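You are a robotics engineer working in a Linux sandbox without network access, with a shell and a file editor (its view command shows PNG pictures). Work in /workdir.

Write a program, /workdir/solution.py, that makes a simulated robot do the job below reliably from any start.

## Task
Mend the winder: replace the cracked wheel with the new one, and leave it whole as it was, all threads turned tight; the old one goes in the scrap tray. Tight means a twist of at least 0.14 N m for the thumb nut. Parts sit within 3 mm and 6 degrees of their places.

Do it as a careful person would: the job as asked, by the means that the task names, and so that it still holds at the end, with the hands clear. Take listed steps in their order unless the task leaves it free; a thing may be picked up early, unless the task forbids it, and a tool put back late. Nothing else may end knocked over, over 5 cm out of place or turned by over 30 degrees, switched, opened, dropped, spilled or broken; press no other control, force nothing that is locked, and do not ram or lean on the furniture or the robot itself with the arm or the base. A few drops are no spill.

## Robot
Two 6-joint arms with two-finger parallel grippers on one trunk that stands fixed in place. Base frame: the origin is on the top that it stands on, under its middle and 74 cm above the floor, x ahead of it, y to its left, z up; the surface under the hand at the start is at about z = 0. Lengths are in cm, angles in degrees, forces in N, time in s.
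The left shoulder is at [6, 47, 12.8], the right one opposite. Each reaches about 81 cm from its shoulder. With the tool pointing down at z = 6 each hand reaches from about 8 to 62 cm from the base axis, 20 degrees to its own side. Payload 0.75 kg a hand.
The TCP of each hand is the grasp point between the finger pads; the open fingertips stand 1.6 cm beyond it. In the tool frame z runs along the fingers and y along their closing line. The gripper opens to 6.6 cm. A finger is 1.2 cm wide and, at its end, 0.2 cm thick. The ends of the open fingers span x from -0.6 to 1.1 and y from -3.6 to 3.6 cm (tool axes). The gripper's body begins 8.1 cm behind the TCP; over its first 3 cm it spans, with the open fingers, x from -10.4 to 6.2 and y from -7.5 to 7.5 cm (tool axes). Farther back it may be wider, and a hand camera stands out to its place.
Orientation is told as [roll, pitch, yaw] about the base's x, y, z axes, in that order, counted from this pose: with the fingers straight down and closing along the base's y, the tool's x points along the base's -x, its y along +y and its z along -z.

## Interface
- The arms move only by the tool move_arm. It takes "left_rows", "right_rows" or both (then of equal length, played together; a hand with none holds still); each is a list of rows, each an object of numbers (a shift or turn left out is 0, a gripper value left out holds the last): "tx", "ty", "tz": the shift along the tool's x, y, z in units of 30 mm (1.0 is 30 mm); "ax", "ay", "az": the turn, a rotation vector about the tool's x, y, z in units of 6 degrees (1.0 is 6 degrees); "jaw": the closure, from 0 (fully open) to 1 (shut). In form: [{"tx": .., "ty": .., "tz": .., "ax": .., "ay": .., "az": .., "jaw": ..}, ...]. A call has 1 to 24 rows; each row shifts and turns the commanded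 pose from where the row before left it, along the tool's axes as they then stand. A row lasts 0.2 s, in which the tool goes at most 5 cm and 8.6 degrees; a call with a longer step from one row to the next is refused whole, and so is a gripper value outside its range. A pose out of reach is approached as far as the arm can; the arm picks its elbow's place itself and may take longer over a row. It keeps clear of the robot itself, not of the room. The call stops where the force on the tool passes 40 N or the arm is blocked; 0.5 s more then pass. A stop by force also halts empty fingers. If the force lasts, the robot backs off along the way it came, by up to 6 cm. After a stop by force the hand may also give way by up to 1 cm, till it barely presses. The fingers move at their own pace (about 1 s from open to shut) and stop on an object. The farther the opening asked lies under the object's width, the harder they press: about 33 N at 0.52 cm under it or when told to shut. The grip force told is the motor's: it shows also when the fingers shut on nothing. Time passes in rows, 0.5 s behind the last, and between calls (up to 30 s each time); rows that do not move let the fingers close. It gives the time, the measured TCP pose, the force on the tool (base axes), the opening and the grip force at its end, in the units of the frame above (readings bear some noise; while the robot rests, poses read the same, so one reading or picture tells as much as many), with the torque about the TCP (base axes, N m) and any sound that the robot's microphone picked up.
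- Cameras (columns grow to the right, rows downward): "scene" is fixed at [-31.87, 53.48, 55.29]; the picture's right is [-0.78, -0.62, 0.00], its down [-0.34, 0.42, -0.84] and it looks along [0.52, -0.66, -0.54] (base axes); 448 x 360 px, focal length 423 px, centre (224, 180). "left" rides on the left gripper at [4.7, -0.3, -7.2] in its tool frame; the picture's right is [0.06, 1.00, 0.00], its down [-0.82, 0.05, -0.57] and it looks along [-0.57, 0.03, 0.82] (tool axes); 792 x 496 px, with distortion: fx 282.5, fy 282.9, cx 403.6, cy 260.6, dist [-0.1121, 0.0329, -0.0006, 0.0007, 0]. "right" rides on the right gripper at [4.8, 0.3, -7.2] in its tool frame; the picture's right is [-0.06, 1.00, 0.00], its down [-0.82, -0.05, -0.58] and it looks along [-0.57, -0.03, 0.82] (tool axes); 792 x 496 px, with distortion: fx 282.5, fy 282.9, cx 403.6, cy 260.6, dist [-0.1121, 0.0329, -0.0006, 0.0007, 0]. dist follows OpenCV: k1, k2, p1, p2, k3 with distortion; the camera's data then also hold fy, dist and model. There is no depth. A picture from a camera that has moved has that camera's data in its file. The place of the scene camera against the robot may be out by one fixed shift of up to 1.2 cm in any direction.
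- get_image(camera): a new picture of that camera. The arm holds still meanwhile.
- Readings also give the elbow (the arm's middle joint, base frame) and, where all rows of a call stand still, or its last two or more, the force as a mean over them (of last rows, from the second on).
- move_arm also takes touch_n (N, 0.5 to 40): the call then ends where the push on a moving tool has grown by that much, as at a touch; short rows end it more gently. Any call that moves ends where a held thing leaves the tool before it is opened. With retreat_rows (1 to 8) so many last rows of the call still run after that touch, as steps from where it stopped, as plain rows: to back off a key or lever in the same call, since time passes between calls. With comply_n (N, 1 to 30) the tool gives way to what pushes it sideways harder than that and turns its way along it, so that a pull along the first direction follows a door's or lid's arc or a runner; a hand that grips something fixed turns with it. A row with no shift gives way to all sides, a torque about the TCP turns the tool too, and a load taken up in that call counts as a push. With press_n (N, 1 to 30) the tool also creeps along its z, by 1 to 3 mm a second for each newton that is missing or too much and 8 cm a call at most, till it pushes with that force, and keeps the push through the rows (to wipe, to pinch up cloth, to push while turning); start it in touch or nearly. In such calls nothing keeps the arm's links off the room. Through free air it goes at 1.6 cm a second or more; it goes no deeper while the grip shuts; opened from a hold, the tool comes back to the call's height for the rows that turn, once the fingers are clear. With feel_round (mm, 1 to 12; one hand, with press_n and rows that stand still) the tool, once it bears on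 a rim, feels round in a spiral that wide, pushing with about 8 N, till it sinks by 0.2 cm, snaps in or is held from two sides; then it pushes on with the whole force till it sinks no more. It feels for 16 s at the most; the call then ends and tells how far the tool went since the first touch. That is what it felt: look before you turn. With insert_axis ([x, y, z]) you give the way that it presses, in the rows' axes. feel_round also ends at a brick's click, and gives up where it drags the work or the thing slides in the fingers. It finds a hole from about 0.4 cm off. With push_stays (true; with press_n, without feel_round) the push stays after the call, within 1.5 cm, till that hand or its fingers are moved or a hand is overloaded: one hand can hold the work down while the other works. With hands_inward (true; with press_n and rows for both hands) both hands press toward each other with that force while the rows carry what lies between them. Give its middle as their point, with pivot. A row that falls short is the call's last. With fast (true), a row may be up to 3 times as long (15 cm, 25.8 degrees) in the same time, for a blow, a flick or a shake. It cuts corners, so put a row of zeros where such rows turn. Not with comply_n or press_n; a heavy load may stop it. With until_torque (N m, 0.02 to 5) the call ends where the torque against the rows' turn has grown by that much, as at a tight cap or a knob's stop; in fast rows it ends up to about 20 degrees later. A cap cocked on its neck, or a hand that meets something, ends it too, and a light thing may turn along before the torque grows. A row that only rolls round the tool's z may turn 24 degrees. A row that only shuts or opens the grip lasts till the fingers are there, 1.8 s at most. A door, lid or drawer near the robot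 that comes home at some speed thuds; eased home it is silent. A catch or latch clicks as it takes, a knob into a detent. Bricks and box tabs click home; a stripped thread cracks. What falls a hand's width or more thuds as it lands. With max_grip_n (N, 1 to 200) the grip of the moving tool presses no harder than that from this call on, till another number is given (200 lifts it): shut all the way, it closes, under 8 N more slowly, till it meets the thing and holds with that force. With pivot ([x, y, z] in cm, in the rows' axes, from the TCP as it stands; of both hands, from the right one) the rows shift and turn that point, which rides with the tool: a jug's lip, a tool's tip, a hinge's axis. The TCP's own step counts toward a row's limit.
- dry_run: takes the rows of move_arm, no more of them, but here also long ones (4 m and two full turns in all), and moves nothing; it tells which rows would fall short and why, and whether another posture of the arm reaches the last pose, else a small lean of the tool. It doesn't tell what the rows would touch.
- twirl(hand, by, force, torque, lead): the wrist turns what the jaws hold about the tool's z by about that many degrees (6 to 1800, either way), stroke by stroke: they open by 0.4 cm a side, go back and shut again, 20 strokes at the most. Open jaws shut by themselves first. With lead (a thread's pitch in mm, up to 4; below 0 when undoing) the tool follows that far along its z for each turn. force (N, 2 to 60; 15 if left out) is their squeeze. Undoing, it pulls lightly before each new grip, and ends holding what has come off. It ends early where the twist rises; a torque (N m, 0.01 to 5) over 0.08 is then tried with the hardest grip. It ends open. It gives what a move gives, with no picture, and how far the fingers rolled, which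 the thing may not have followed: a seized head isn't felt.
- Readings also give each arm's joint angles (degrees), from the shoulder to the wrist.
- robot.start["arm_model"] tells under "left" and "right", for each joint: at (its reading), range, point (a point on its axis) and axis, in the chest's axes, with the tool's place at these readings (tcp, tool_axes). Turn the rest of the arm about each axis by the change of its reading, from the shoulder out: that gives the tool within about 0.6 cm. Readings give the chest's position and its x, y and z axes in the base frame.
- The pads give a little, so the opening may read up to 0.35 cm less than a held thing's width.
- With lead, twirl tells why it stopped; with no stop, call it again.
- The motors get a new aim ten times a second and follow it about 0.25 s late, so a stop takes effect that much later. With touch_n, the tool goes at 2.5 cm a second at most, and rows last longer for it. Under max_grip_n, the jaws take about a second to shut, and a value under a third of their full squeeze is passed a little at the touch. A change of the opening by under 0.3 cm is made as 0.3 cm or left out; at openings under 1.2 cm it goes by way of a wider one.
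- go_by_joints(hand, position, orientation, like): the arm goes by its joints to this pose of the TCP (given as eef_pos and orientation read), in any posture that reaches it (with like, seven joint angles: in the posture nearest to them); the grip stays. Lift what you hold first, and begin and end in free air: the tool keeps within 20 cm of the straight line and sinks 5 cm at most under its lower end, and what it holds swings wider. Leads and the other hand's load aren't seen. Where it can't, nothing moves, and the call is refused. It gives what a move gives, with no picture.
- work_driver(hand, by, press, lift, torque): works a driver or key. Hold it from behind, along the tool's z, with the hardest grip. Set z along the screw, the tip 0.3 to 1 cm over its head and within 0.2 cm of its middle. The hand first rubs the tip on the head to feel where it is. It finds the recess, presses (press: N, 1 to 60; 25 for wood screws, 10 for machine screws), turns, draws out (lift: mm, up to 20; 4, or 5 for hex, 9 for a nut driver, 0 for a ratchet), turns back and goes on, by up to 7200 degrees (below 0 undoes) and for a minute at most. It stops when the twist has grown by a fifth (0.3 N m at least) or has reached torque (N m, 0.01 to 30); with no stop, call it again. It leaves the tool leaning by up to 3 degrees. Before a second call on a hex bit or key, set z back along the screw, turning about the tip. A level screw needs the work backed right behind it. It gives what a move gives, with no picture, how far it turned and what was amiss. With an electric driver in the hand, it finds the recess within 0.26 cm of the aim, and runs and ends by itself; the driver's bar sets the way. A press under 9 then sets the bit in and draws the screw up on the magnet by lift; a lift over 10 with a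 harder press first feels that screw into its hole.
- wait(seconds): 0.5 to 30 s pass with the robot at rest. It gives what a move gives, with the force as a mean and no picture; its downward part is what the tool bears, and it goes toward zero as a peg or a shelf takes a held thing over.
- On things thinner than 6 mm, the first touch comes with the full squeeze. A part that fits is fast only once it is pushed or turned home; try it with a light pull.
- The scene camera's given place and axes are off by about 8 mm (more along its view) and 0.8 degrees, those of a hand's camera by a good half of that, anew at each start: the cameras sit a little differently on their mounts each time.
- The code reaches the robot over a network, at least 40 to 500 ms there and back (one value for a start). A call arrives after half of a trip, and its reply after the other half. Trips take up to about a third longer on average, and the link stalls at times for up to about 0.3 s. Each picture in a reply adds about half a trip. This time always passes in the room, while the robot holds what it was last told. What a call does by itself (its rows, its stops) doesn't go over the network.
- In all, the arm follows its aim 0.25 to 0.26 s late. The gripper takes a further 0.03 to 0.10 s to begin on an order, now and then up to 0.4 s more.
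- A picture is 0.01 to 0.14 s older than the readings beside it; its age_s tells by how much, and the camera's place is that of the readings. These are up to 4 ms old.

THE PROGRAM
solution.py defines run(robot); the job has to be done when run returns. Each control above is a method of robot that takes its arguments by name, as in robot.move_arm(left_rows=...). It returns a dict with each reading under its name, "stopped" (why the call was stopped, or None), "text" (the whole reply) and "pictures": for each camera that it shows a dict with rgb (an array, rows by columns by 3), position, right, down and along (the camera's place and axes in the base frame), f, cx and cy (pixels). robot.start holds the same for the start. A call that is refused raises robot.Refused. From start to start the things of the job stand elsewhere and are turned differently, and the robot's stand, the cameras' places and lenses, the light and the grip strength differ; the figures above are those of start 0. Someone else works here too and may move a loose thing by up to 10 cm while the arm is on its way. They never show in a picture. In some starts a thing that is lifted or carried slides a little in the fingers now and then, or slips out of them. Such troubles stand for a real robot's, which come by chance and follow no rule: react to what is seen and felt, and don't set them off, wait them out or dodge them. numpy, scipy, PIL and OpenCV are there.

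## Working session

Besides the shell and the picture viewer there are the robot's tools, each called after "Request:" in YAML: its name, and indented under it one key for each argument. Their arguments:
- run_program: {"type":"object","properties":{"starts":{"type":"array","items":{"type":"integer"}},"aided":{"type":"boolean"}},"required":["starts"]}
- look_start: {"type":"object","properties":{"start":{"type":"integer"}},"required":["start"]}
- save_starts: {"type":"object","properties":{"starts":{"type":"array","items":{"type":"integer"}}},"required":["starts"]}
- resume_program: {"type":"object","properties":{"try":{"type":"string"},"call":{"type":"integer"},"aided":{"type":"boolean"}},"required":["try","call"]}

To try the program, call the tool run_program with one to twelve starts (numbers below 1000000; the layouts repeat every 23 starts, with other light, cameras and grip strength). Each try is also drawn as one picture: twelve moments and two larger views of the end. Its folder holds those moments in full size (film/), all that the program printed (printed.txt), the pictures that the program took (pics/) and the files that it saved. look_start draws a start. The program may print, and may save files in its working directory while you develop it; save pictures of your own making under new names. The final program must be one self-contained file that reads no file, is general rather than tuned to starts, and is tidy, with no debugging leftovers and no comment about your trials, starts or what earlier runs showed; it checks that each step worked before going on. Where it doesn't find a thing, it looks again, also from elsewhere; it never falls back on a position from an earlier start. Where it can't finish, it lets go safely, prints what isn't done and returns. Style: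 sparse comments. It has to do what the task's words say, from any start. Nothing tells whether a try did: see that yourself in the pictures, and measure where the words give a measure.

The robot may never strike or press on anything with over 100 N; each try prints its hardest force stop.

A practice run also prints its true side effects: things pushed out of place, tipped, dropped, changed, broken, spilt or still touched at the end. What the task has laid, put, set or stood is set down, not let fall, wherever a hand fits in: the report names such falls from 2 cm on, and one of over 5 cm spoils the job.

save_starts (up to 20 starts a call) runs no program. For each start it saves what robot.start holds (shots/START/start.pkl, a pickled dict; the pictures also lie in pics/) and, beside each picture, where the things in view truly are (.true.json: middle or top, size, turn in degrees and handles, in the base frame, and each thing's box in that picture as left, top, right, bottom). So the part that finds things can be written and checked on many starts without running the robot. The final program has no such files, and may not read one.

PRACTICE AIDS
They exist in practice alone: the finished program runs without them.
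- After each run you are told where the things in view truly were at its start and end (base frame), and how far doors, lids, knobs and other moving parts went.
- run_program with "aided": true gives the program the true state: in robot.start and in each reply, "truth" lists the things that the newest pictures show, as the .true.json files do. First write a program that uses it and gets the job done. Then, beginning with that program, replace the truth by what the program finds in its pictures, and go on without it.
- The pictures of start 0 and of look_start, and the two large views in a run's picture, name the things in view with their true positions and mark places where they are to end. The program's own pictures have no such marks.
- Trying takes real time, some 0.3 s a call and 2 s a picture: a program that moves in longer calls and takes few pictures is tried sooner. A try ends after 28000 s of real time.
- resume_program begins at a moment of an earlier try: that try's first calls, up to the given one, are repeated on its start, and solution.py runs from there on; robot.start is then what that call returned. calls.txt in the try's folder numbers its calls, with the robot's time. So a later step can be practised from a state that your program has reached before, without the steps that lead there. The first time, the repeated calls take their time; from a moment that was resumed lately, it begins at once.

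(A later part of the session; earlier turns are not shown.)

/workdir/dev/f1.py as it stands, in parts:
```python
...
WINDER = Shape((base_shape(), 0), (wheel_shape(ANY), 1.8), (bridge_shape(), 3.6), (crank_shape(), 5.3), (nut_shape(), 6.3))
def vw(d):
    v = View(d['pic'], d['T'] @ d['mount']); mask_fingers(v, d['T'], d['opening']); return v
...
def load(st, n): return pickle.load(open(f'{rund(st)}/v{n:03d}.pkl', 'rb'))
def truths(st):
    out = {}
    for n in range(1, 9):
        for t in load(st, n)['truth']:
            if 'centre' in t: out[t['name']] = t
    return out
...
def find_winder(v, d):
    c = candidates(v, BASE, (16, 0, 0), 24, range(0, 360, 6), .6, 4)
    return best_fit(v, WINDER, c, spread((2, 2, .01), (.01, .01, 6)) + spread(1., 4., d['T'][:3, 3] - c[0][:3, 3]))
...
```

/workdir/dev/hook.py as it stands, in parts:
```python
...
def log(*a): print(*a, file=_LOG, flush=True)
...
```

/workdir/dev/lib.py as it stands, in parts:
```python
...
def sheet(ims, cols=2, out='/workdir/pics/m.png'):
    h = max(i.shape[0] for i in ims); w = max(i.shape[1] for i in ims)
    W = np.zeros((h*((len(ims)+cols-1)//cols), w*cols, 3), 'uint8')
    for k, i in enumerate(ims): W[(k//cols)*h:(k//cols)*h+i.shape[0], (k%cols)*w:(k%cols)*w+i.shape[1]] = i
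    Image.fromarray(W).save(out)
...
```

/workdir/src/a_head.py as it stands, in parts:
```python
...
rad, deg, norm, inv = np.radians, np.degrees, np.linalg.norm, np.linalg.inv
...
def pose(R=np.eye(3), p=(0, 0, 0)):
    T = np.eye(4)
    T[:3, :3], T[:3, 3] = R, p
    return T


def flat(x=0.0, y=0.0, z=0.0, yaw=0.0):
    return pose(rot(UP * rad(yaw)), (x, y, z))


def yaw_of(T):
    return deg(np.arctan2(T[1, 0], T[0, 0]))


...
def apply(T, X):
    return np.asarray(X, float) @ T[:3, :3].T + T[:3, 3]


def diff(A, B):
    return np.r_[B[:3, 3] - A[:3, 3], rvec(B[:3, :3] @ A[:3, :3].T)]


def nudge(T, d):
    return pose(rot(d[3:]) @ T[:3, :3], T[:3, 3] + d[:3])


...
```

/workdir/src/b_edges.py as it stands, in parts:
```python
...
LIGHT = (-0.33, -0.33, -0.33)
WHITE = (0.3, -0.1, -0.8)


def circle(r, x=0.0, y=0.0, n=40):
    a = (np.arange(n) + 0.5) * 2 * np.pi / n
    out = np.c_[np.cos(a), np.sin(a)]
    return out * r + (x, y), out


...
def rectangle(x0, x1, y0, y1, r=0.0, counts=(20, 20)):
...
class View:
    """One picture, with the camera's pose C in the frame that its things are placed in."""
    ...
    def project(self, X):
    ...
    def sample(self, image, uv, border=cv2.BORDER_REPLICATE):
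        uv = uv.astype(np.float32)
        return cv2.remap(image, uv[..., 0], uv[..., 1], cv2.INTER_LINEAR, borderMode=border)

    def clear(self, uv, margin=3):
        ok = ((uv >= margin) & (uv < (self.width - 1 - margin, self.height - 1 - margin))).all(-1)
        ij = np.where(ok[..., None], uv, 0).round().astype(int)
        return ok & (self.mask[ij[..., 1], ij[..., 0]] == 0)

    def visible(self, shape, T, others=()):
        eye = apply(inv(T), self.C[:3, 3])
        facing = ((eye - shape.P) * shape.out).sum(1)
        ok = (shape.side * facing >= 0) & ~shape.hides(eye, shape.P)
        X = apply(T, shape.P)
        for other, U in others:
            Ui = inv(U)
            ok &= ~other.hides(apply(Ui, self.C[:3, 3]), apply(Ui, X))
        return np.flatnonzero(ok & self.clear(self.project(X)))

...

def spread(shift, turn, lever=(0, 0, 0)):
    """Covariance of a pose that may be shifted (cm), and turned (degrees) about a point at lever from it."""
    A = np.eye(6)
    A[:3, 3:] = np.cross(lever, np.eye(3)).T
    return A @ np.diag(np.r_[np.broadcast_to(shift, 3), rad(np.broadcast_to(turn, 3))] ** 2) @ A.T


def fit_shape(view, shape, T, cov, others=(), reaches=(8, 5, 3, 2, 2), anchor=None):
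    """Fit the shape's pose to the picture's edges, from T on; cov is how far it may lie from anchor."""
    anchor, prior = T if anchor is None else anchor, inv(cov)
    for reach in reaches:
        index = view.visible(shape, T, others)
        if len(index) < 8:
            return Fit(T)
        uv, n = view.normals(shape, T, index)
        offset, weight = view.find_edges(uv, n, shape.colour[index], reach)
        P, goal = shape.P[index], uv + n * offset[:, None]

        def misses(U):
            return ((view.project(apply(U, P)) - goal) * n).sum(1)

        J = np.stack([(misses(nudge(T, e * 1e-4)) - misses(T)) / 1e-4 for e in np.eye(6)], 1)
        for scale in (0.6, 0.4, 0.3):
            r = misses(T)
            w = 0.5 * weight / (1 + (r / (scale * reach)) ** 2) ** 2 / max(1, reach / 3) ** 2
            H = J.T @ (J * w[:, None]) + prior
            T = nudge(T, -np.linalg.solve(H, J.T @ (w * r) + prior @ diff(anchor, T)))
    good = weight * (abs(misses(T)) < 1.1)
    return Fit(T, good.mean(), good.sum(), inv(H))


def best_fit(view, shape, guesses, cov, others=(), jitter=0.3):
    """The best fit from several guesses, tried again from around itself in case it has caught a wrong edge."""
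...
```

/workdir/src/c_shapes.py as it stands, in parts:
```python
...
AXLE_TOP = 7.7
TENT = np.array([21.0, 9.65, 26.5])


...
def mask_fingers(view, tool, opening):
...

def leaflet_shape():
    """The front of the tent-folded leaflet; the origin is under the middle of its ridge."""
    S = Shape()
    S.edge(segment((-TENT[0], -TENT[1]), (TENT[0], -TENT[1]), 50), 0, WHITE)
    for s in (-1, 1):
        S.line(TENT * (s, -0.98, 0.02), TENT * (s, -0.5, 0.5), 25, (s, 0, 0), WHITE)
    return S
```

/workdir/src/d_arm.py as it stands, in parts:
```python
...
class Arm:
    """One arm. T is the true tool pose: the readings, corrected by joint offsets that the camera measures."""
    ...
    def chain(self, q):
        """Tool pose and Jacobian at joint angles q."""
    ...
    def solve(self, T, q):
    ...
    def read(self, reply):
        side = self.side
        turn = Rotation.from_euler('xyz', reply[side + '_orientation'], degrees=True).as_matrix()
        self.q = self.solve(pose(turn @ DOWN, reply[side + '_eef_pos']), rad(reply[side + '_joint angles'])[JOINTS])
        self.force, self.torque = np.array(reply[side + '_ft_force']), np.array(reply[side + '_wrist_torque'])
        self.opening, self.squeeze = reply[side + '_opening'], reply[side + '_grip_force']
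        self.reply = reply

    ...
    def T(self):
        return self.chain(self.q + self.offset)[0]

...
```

View /workdir/pics/m.png

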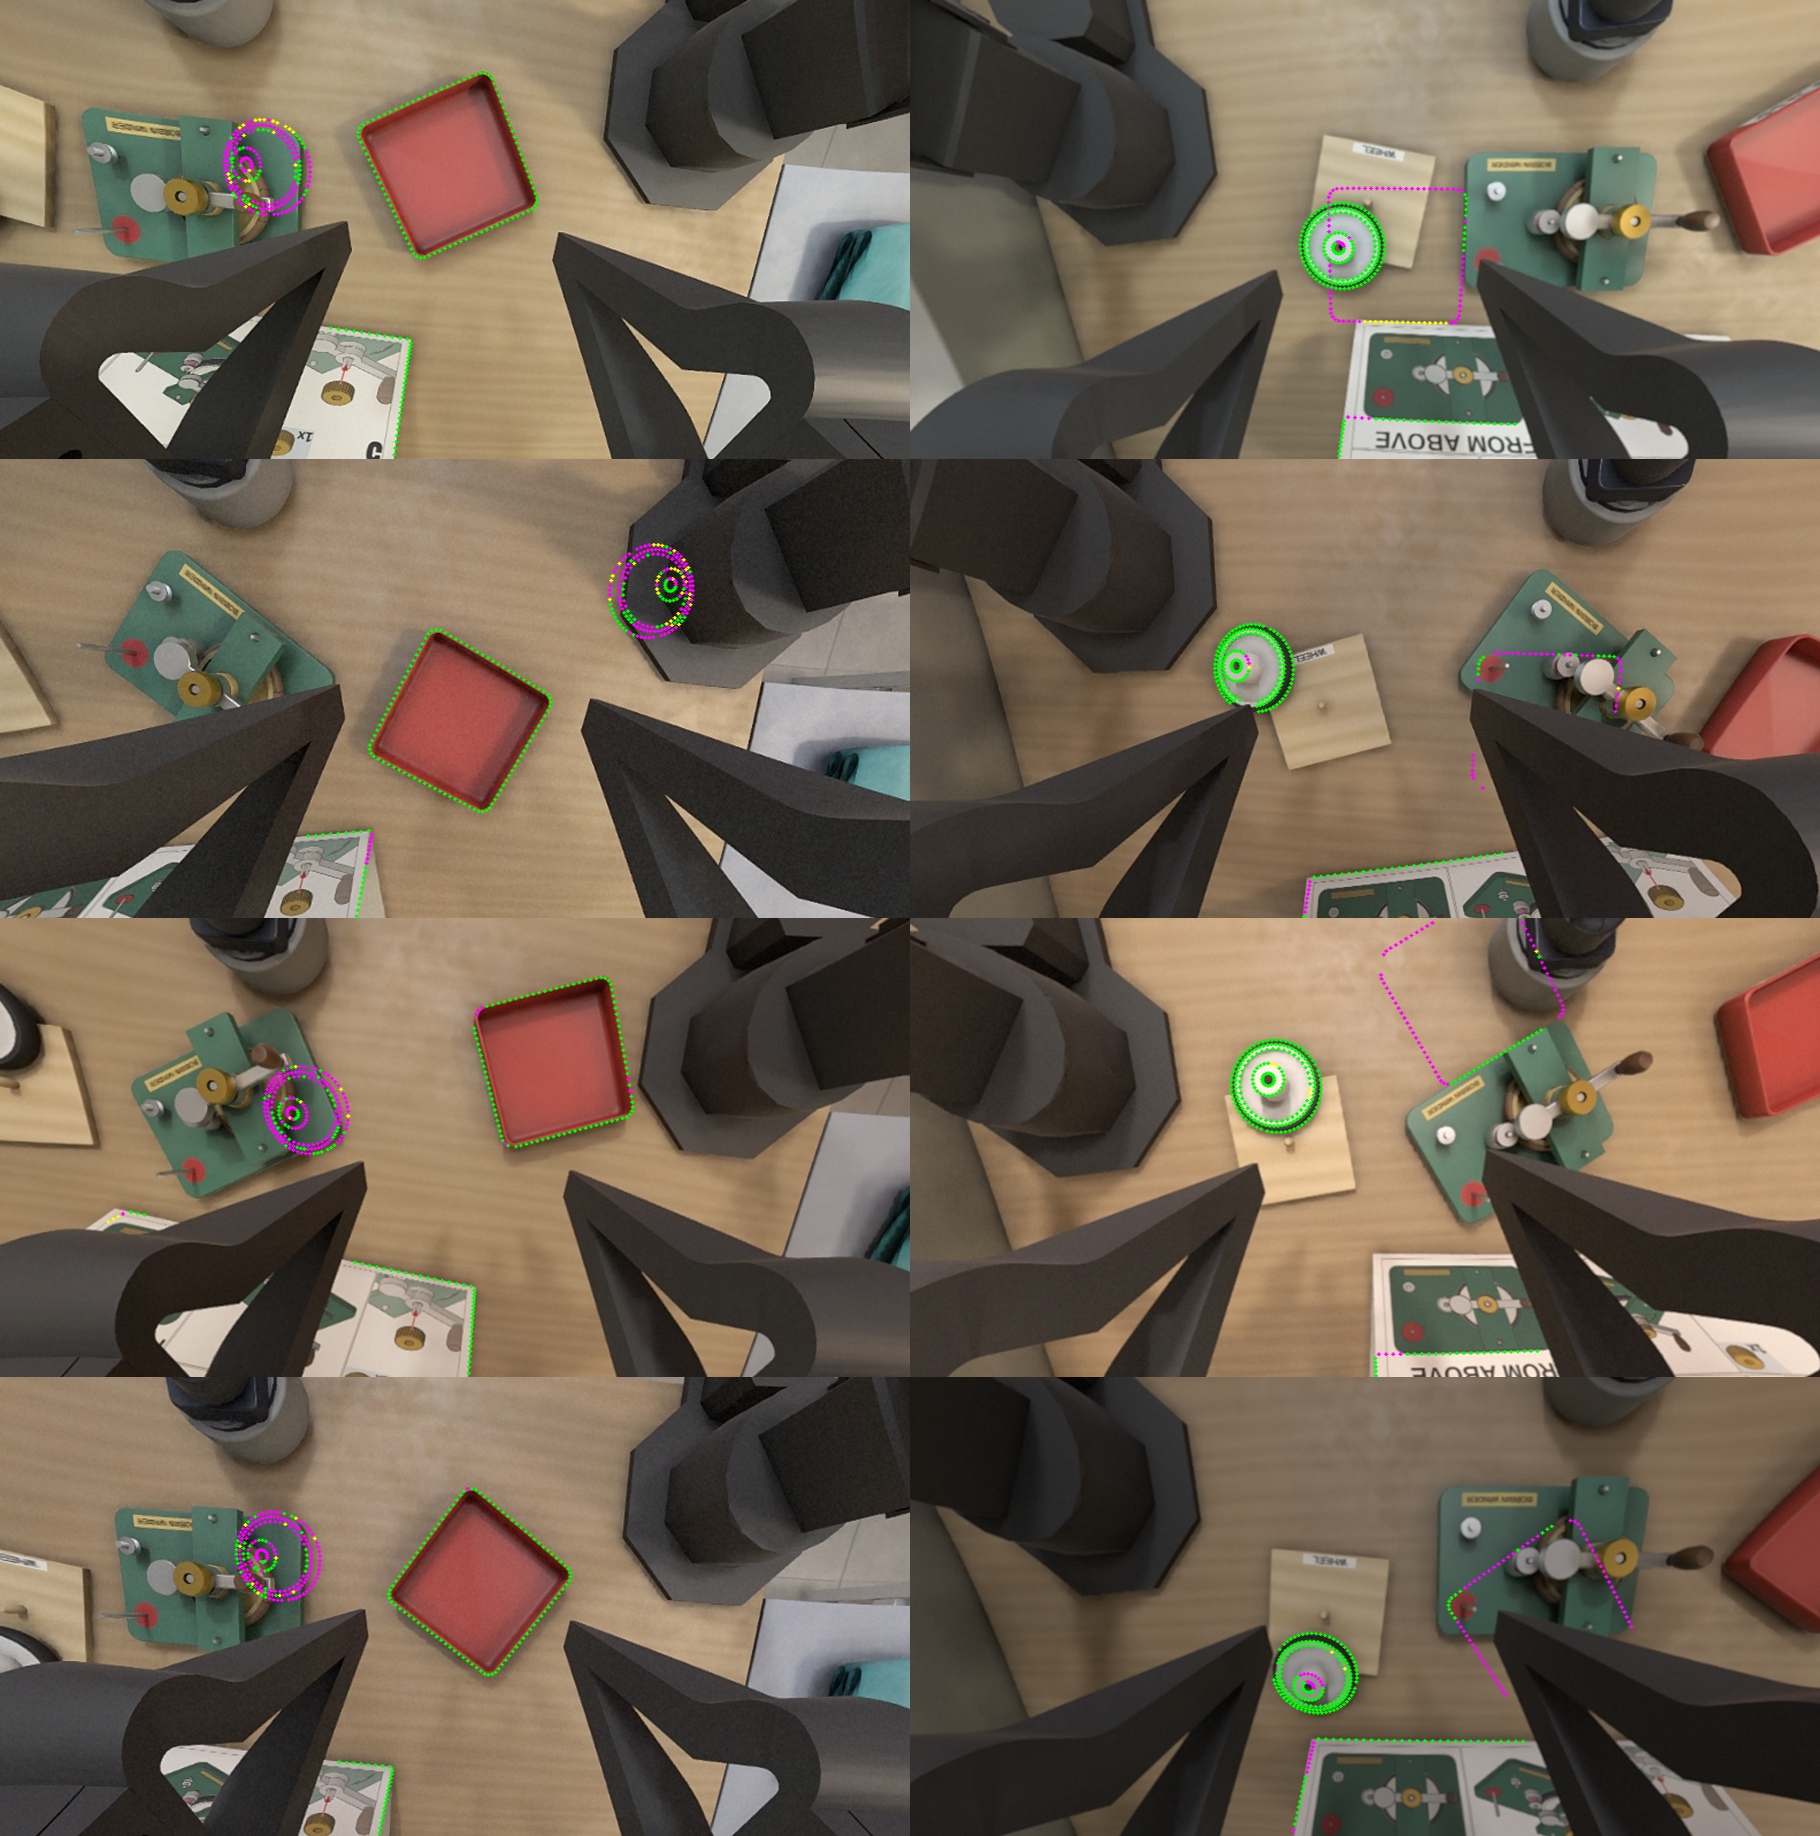

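```bash
cd /workdir; cat > dev/f3.py <<'E'
exec(open('/workdir/dev/f1.py').read().split("if __name__")[0])
cams = pickle.load(open('/workdir/dev/cams.pkl', 'rb'))
def chroma(v):
    L = np.log(cv2.GaussianBlur(v.img, (0, 0), 1.5) + 5)
    return L[..., :2] - L[..., 1:], L.mean(2)
def table_colour(v, W):
    pts, out = rectangle(-6.5, 12.5, -6.6, 6.6, 1.4)
    X = np.vstack([np.c_[pts + out * d, np.zeros(len(pts))] for d in (2, 3.5)]); uv = v.project(apply(W, X))
    return np.median(v.sample(chroma(v)[0], uv[v.clear(uv)][None])[0], 0)
ims = []
for st in map(int, sys.argv[1:]):
    tr = truths(st); W = flat(*tr['thumb nut']['centre'][:2], 0, tr['thumb nut']['yaw'])
    for n0, n1 in ((3, 1), (6, 2)):
        v = vw(load(st, n0)); v.C = cams[st, n0]; ref = table_colour(v, W); print(st, ref)
        for v in (v, vw(load(st, n1))):
            c, L = chroma(v); d = norm(c - ref, axis=2)
            g = np.hypot(cv2.Sobel(L, -1, 0, 1, scale=1/8), cv2.Sobel(L, -1, 1, 0, scale=1/8))
            im = v.rgb.copy(); im[d > .08] = (255, 255, 0); im[d > .12] = (255, 128, 0); im[d > .16] = (255, 0, 0); im[g > .025] = (0, 0, 255); im[v.mask > 0] = 0
            ims.append(cv2.resize(im[:400], None, fx=.6, fy=.6, interpolation=cv2.INTER_AREA))
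sheet(ims, 4)
E
python dev/f3.py 0 9 13 16 17 21 7
```

```text
0 [0.144 0.294]
0 [0.126 0.245]
9 [0.224 0.255]
9 [0.244 0.261]
13 [0.219 0.324]
13 [0.237 0.324]
16 [0.192 0.248]
16 [0.184 0.245]
17 [0.211 0.252]
17 [0.17  0.243]
21 [0.121 0.19 ]
21 [0.116 0.203]
7 [0.198 0.295]
7 [0.18  0.248]
```

View /workdir/pics/m.png

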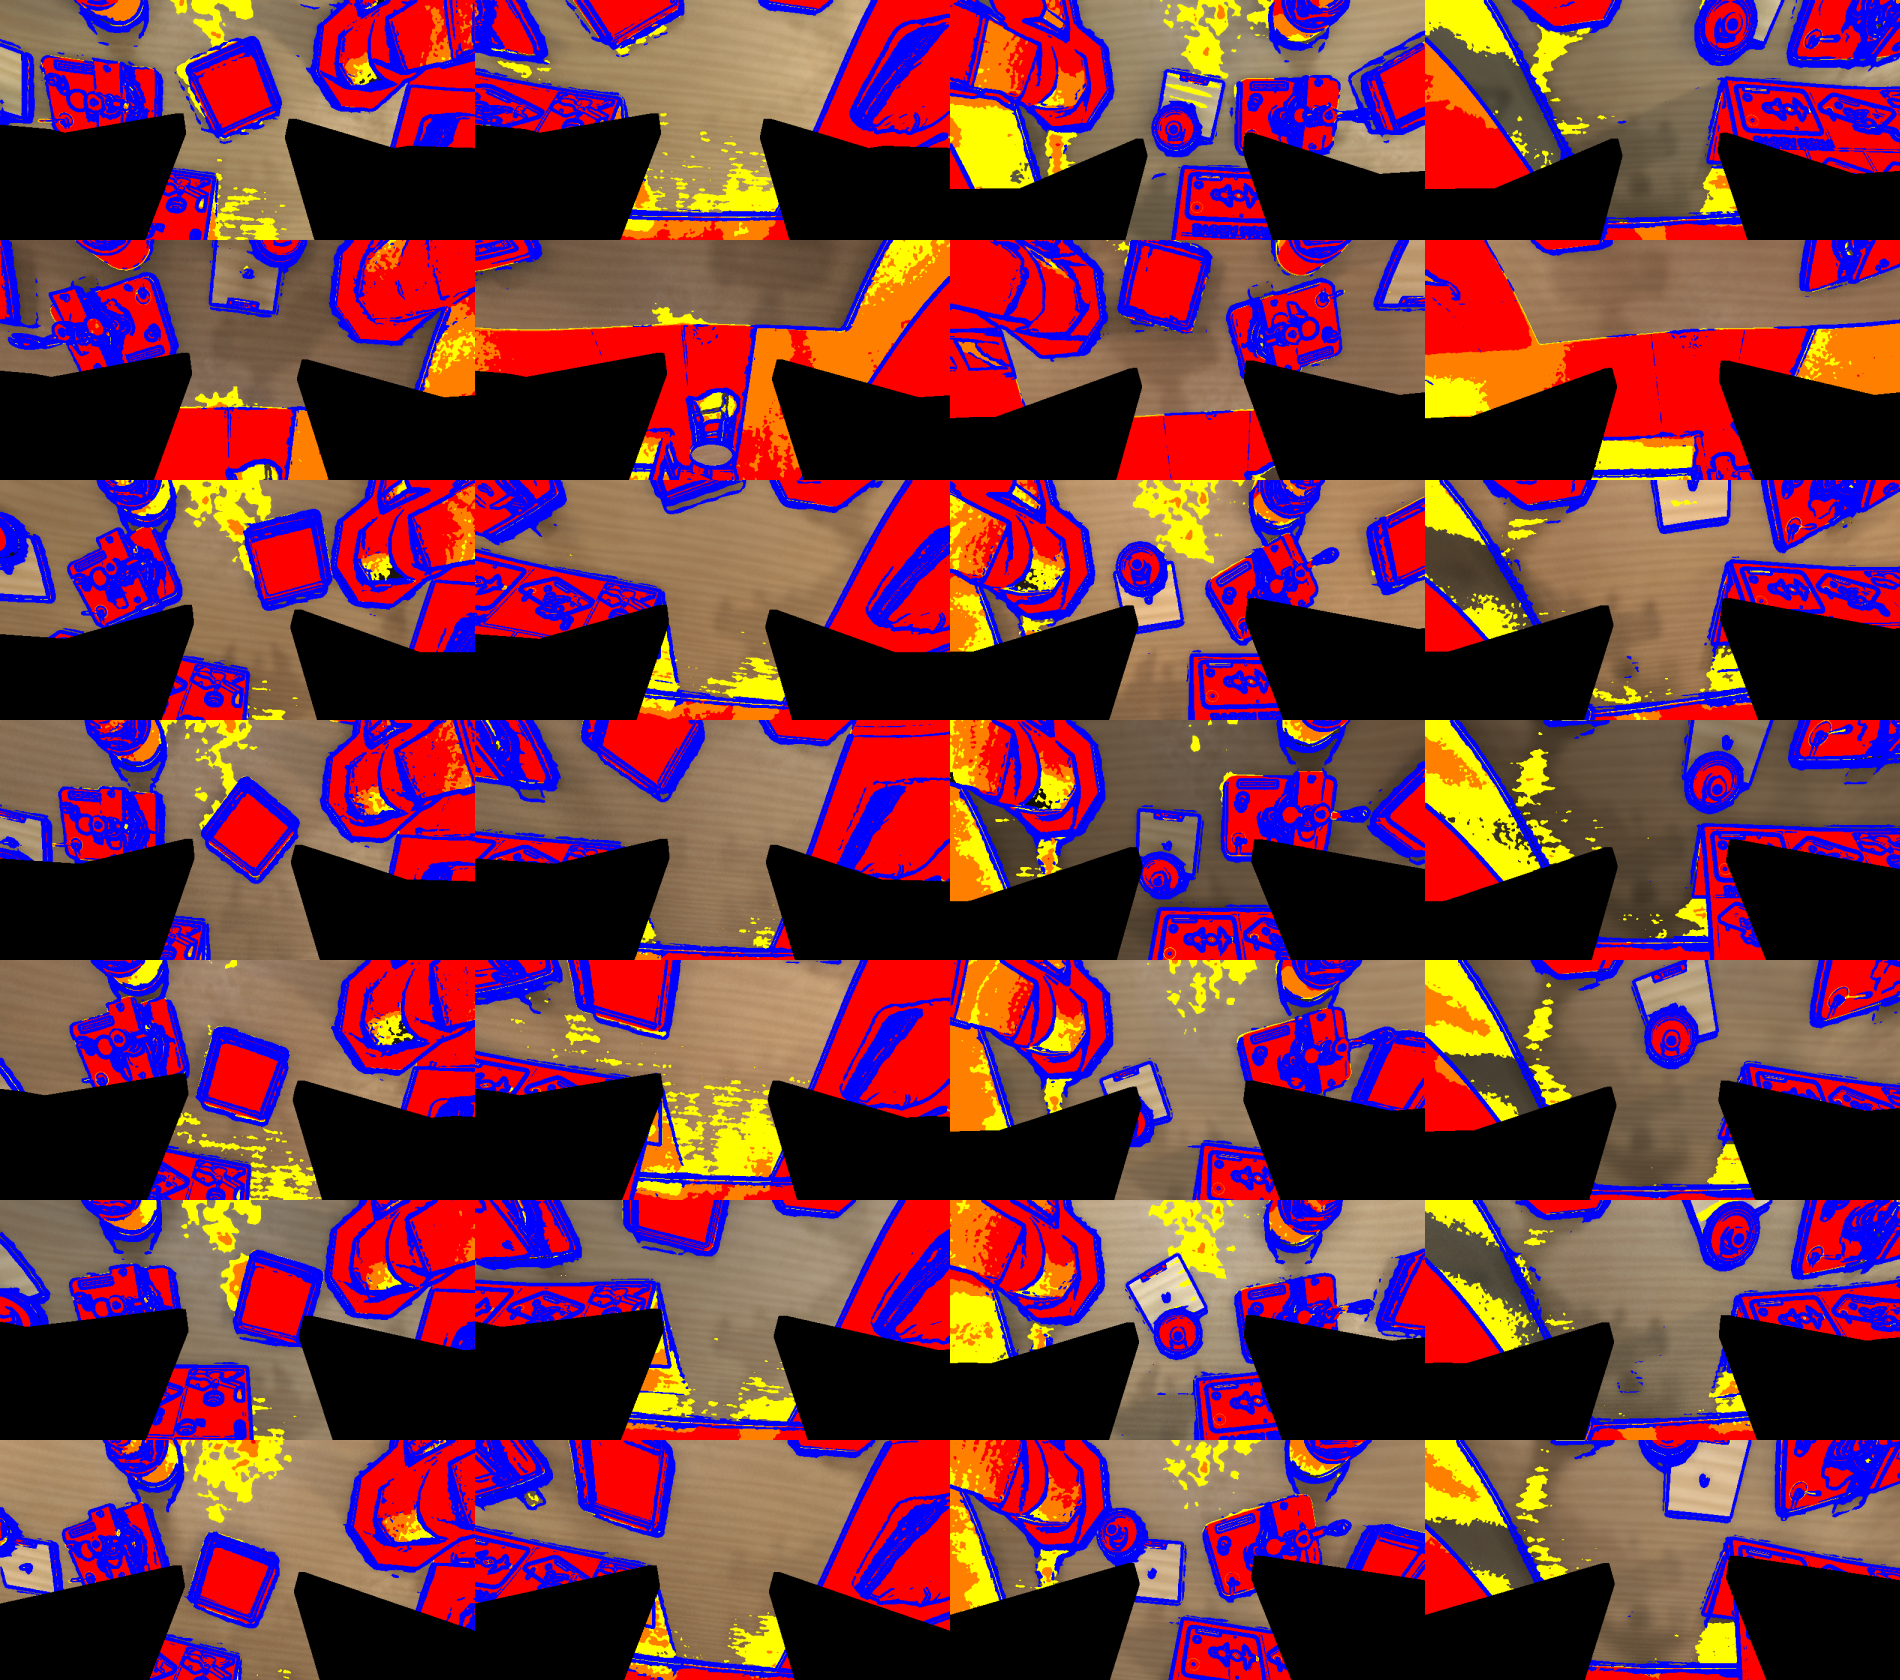

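```bash
cd /workdir; python - <<'E'
s = open('src/b_edges.py').read()
old = s[s.index("def spread("):s.index("def fit_shape(")]
new = '''def swivel(lever):
    """Turns a small motion about a point at lever from a pose into the motion of that pose."""
    A = np.eye(6)
    A[:3, 3:] = np.cross(lever, np.eye(3)).T
    return A


def spread(shift, turn, lever=(0, 0, 0)):
    """Covariance of a pose that may be shifted (cm), and turned (degrees) about a point at lever from it."""
    A = swivel(lever) * np.r_[np.broadcast_to(shift, 3), rad(np.broadcast_to(turn, 3))]
    return A @ A.T


'''
s = s.replace(old, new)
s = s.replace("""WHITE = (0.3, -0.1, -0.8)
""", "")
s = s.replace("""    def visible(self, shape""", """    def tints(self):
        \"\"\"Chroma, which shadows hardly change, and the sharpness of the changes in brightness.\"\"\"
        log = np.log(cv2.GaussianBlur(self.img, (0, 0), 1.5) + 5)
        slopes = [cv2.Sobel(log.mean(2), -1, *d, scale=1 / 8) for d in ((0, 1), (1, 0))]
        return log[..., :2] - log[..., 1:], np.hypot(*slopes)

    def visible(self, shape""")
open('src/b_edges.py', 'w').write(s)
s = open('src/c_shapes.py').read()
s = s[:s.index("\n\ndef leaflet_shape")]
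s = s.replace("TENT = np.array([21.0, 9.65, 26.5])\n", "")
open('src/c_shapes.py', 'w').write(s)
E
cat > src/e_site.py <<'E'


# ---------------------------------------------------------------- the site

CELL = 0.5
TABLE = np.stack(np.meshgrid(np.arange(-4, 56, CELL), np.arange(-58, 58, CELL), [0.0], indexing='ij'), -1)[:, :, 0]
TENT = np.array([21.0, 9.65, 26.5])
BODY = np.array([(x, y, z) for x in (-10.4, 6.2) for y in (-7.5, 0, 7.5) for z in (-8.1, -12)]
                + [(x, y, 1.6) for x, y in circle(5, n=8)[0]] + [(x, y, -20) for x, y in circle(5, n=8)[0]])


class Site:
    """The winder's pose W, estimated together with both arms' joint offsets; the bare table; the leaflet."""

    def __init__(self, arms):
        self.arms, self.W, self.leaflet = arms, None, None
        self.cov = np.diag(np.r_[rad(np.tile([2, 2, 2, 3, 3, 4], 2)), 0, 0, 0] ** 2)
        self.last = {arm: arm.q for arm in arms}
        self.wood, self.bare = {}, np.zeros(TABLE.shape[:2], bool)

    def loosen(self, shift, turn):
        self.cov[12:, 12:] += np.diag([shift, shift, rad(turn)]) ** 2

    def sensitivity(self, arm):
        H, k = np.zeros((6, 15)), 6 * self.arms.index(arm)
        H[:, k:k + 6] = swivel(arm.T[:3, 3] - self.W[:3, 3]) @ arm.chain(arm.q + arm.offset)[1]
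        H[[0, 1, 5], [12, 13, 14]] = -1
        return H

    def expect(self, arm):
        """Allow for what the joints' errors may have changed by; gives how far off the winder may then appear."""
        k = 6 * self.arms.index(arm) + np.arange(6)
        self.cov[k, k] += (rad(0.08) + abs(arm.q - self.last[arm]) * (0.015, 0.015, 0.015, 0.01, 0.01, 0.002)) ** 2
        self.last[arm] = arm.q
        self.loosen(0.02, 0.05)
        H = self.sensitivity(arm)
        return 4 * H @ self.cov @ H.T + spread((0.3, 0.3, 0.1), (0.3, 0.3, 1))

    def update(self, arm, fit):
        """Kalman step from a fit of the winder in this arm's newest picture."""
        seen, noise = inv(arm.T) @ fit.T, fit.cov + spread(0.005, 0.02)
        H, miss = self.sensitivity(arm), diff(fit.T, self.W)
        if miss @ np.linalg.solve(H @ self.cov @ H.T + noise, miss) > 40:
            self.loosen(norm(miss[:2]), deg(abs(miss[5])))
        total = np.zeros(15)
        for _ in range(3):
            H, miss = self.sensitivity(arm), diff(arm.T @ seen, self.W)
            gain = self.cov @ H.T @ inv(H @ self.cov @ H.T + noise)
            step = gain @ (miss + H @ total) - total
            total += step
            for k, each in enumerate(self.arms):
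                each.offset = each.offset + step[6 * k:6 * k + 6]
            self.W = nudge(self.W, np.array([step[12], step[13], 0, 0, 0, step[14]]))
        self.cov -= gain @ H @ self.cov

    def learn_wood(self, view):
        pts, out = rectangle(-6.5, 12.5, -6.6, 6.6, 1.4)
        ring = np.vstack([pts + 2 * out, pts + 3.5 * out])
        uv = view.project(apply(self.W, np.c_[ring, np.zeros(len(ring))]))
        self.wood[view.arm] = np.median(view.sample(view.tints()[0], uv[view.clear(uv)][None])[0], 0)

    def bare_pixels(self, view):
        chroma, sharpness = view.tints()
        bare = (norm(chroma - self.wood[view.arm], axis=2) < 0.115) & (sharpness < 0.027)
        return cv2.medianBlur(bare.astype(np.uint8), 5)

    def map_table(self, view):
        uv = view.project(TABLE)
        seen = view.clear(uv) & (norm(TABLE - view.C[:3, 3], axis=2) < 1.6 * view.C[2, 3])
        self.bare[seen] = (view.sample(cv2.erode(self.bare_pixels(view), np.ones((3, 3))), uv) > 0)[seen]

    def find_leaflet(self, views):
        """The tent-folded leaflet, if it stands beyond the winder: there the bare table ends along its front's outline."""
        along, up = np.linspace(-19, 19, 14), np.linspace(0.04, 0.4, 7)
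        rings = [np.array([(x, -TENT[1] - 1.2 * d, -3.3 * min(d, 0)) for x in along]
                          + [(s * (TENT[0] + 1.2 * d), TENT[1] * (u - 1), TENT[2] * u) for s in (-1, 1) for u in up]) for d in (1, -0.8)]
        places = np.array([(x, y, 0) for x in np.arange(self.W[0, 3] + 16, 58) for y in np.arange(-20.0, 21)])
        masks, best = [self.bare_pixels(view) for view in views], 0.6
        for yaw in range(-114, -65, 3):
            agree, seen = np.zeros((2, len(places), len(rings[0])))
            for view, mask in zip(views, masks):
                outside, inside = (view.project(places[:, None] + apply(flat(yaw=yaw), ring)) for ring in rings)
                clear = view.clear(outside) & view.clear(inside)
                agree += clear & (view.sample(mask, outside) > view.sample(mask, inside))
                seen += clear
            score = np.minimum(*(agree[:, k].sum(1) / (seen[:, k].sum(1) + 2) for k in (slice(14), slice(14, None))))
            score += 0.2 * agree.sum(1) / (seen.sum(1) + 2)
            if score.max() > best:
                best, self.leaflet = score.max(), flat(*places[score.argmax()], yaw)
        return best

    def clearance(self, poses):
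        """The gripper's least distance from the leaflet at these tool poses."""
        if self.leaflet is None:
            return np.inf
        x, y, z = np.vstack([apply(inv(self.leaflet) @ T, BODY) for T in poses]).T
        gaps = np.array([abs(x) - TENT[0], 0.94 * (abs(y) - TENT[1] * (1 - z / TENT[2])), z - TENT[2]])
        return gaps.max(0).min()
E
cat > dev/f4.py <<'E'
exec(open('/workdir/dev/f1.py').read().split("if __name__")[0])
class Rb: pass
def arms_for(st):
    r = Rb(); r.start = pickle.load(open(f'/workdir/shots/{st % 23}/start.pkl', 'rb')); return [Arm(r, 'left'), Arm(r, 'right')]
def attach(d, arms):
    a = arms[d['side'] == 'right']; a.q, a.mount = d['q'], d['mount']
    v = View(d['pic'], a.T @ a.mount); mask_fingers(v, a.T, d['opening']); v.arm, v.q = a, a.q; return a, v
ims = []
for st in list(range(23)) + [32]:
    arms = arms_for(st); site = Site(arms); tr = truths(st); W0 = flat(*tr['thumb nut']['centre'][:2], 0, tr['thumb nut']['yaw']); row = []; t0 = time.time()
    views = [attach(load(st, n), arms)[1] for n in (1, 2)]
    for n in (3, 4, 6, 7):
        d = load(st, n); a, v = attach(d, arms)
        if site.W is None:
            f = find_winder(v, d); site.W = flat(*f.T[:2, 3], 0, yaw_of(f.T)); site.loosen(10, 20); site.expect(a)
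        elif n == 6: site.expect(a); f = find_winder(v, d)
        else: f = best_fit(v, WINDER, [site.W], site.expect(a))
        m = diff(f.T, site.W); site.update(a, f); e = diff(W0, site.W); views.append(v)
        row.append(f"{f.support:.2f} in {norm(m[:3]):.1f} W {e[0]:.1f},{e[1]:.1f},{deg(e[5]):.1f}")
    for v in views: v.C = v.arm.chain(v.q + v.arm.offset)[0] @ v.arm.mount
    site.learn_wood(views[3]); site.learn_wood(views[5])
    for k in (3, 5, 2, 4, 0, 1): site.map_table(views[k])
    t1 = time.time(); b = site.find_leaflet([views[k] for k in (0, 1, 2, 4)]); L = tr.get('winder leaflet')
    le = diff(flat(*L['centre'][:2], 0, L['yaw']), W0 @ inv(site.W) @ site.leaflet) if site.leaflet is not None else None
    print(st, '|'.join(row[1::2]), 'leaflet', round(b, 2), None if le is None else (le[:2].round(1), deg(le[5]).round()), round(time.time() - t1, 1), deg(arms[0].offset).round(1))
    ims.append(np.dstack([site.bare[::-1, ::-1].astype('uint8') * 200 + 20] * 3))
sheet([cv2.resize(np.pad(i, ((3,3),(3,3),(0,0)), constant_values=128), None, fx=1.9, fy=1.9) for i in ims], 4)
E
python dev/f4.py
```

```text
0 0.93 in 0.3 W 0.3,0.4,0.5|0.92 in 0.8 W 0.7,0.3,1.1 leaflet 0.73 (array([0.2, 0.4]), np.float64(-3.0)) 0.7 [-0.3  0.9 -1.8 -3.4  1.7  1.4]
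1 0.88 in 0.6 W 0.3,0.0,-1.1|0.80 in 0.4 W 0.8,0.2,-0.1 leaflet 0.76 (array([ 0.4, -0.5]), np.float64(3.0)) 0.8 [-0.6  0.3 -0.6 -0.7 -0.5  1.7]
2 0.93 in 0.1 W 1.1,0.5,0.8|0.91 in 0.4 W 0.8,0.4,0.5 leaflet 0.94 (array([-0.4,  0.9]), np.float64(-0.0)) 0.7 [ 0.6  0.4 -0.3 -4.6 -0.4  1.5]
3 0.94 in 0.2 W -0.8,-0.1,-1.5|0.90 in 0.7 W 0.0,-0.0,-0.4 leaflet 0.72 (array([-1.6,  0.9]), np.float64(-2.0)) 0.8 [-0.7  0.8 -1.4  0.   2.2  0.2]
4 0.16 in 0.7 W 1.2,-1.9,7.1|0.10 in 0.2 W -1.5,-2.0,3.7 leaflet 0.64 (array([-1. ,  0.6]), np.float64(-3.0)) 0.9 [ 3.3 -0.6  1.3  2.3  0.7  0.3]
5 0.88 in 0.4 W -0.9,-0.5,-1.1|0.85 in 0.4 W 0.4,-0.3,0.7 leaflet 0.85 (array([0.1, 0.5]), np.float64(0.0)) 0.8 [-1.7  0.6 -1.5  2.1  2.2 -0.3]
6 0.87 in 0.9 W -0.1,-0.6,-1.8|0.94 in 0.4 W 0.6,-0.4,-0.9 leaflet 0.74 (array([-1.5,  1.4]), np.float64(1.0)) 0.6 [-0.9  0.3 -1.1  2.7 -1.   0.7]
7 0.85 in 0.5 W 0.6,-0.3,-1.6|0.90 in 0.6 W 1.2,-0.3,-0.9 leaflet 0.96 (array([ 0.3, -0.3]), np.float64(2.0)) 0.6 [-0.4  0.8 -1.6  1.6 -3.3 -1.3]
8 0.93 in 0.7 W -0.3,-0.8,-1.2|0.90 in 0.3 W 0.6,-0.5,-0.0 leaflet 0.77 (array([ 0.5, -0.1]), np.float64(0.0)) 0.7 [-1.2  0.4 -1.3  3.4 -0.4 -3.5]
9 0.83 in 0.8 W 1.1,0.2,0.2|0.94 in 0.3 W 0.6,-0.0,-0.4 leaflet 0.6 None 0.8 [ 0.7  0.9 -1.3 -3.1 -0.7 -2. ]
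10 0.84 in 0.5 W -0.1,-0.2,-0.7|0.81 in 0.1 W -0.0,-0.1,-0.6 leaflet 1.08 (array([-0.2,  1.2]), np.float64(4.0)) 0.8 [-0.1  0.7 -1.1  0.3  0.8 -0.9]
11 0.85 in 0.5 W -1.4,-0.5,-2.1|0.84 in 0.7 W 0.1,-0.3,0.0 leaflet 0.78 (array([0.1, 0.9]), np.float64(-0.0)) 0.8 [-1.8  0.4 -1.3  3.9  1.6  1. ]
12 0.93 in 0.8 W 0.9,-0.1,-0.6|0.91 in 0.5 W 0.9,-0.3,-0.5 leaflet 1.02 (array([-0.7,  0.5]), np.float64(-0.0)) 0.4 [ 0.4  1.5 -2.4 -1.7 -0.6  0.9]
13 0.90 in 1.1 W -0.1,-0.6,-1.4|0.88 in 0.5 W 1.0,-0.0,0.3 leaflet 0.86 (array([0.7, 0.7]), np.float64(1.0)) 0.8 [-1.   0.9 -2.   0.5 -0.1  1.9]
14 0.26 in 1.2 W -1.1,-0.0,-2.6|0.89 in 0.8 W 0.4,0.3,-0.3 leaflet 0.91 (array([0.5, 0.4]), np.float64(-2.0)) 0.5 [-1.6  1.2 -1.7  0.6  2.2  3.9]
15 0.87 in 0.4 W 0.7,-0.0,-0.3|0.91 in 0.3 W 0.8,-0.1,-0.1 leaflet 0.88 (array([0.3, 0.3]), np.float64(-2.0)) 0.5 [ 0.   0.7 -1.7 -2.2 -0.5  0.7]
16 0.89 in 0.6 W -0.4,-0.3,-1.6|0.92 in 0.4 W 1.0,-0.2,0.1 leaflet 0.7 (array([-0.7,  1.2]), np.float64(1.0)) 0.5 [-1.5  1.2 -1.8  0.5  1.2 -1.7]
17 0.85 in 0.3 W 1.1,0.2,-0.1|0.86 in 0.7 W 0.9,-0.1,-0.4 leaflet 1.03 (array([ 0. , -0.5]), np.float64(0.0)) 0.6 [ 0.5  1.1 -2.  -2.1 -1.5 -1.2]
18 0.91 in 0.8 W -0.0,-0.3,-1.3|0.91 in 0.4 W 1.4,0.1,0.7 leaflet 0.8 (array([-0.2,  0.8]), np.float64(-2.0)) 0.6 [-1.5  0.1 -1.   1.8 -1.   1.1]
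19 0.87 in 0.2 W 0.5,0.2,0.7|0.95 in 0.4 W 0.7,0.2,0.9 leaflet 0.82 (array([-0.4, -0.8]), np.float64(-4.0)) 0.5 [ 0.   0.7 -1.3 -3.5  1.1  1.4]
20 0.83 in 1.4 W 1.0,0.5,1.8|0.90 in 0.2 W -0.7,0.2,-0.3 leaflet 0.8 (array([-0.2,  1.1]), np.float64(0.0)) 0.6 [ 1.9  0.6 -1.  -6.   2.1 -0.7]
21 0.91 in 0.3 W -0.4,-0.4,-0.1|0.89 in 0.6 W -0.1,0.0,0.3 leaflet 0.87 (array([ 0.1, -0.2]), np.float64(-0.0)) 0.5 [-0.3 -0.7  0.5  0.3  0.5  0.7]
22 0.23 in 0.2 W -2.3,0.3,-5.0|0.86 in 1.2 W 0.2,0.3,-1.7 leaflet 0.81 (array([-1. ,  0.6]), np.float64(1.0)) 0.8 [-3.2  0.5 -1.5  2.1  2.5  1.4]
32 0.86 in 0.7 W 1.2,0.2,0.4|0.95 in 0.2 W 0.5,-0.0,-0.4 leaflet 0.6 None 0.7 [ 0.9  0.8 -1.2 -3.1 -0.7 -1.8]
```

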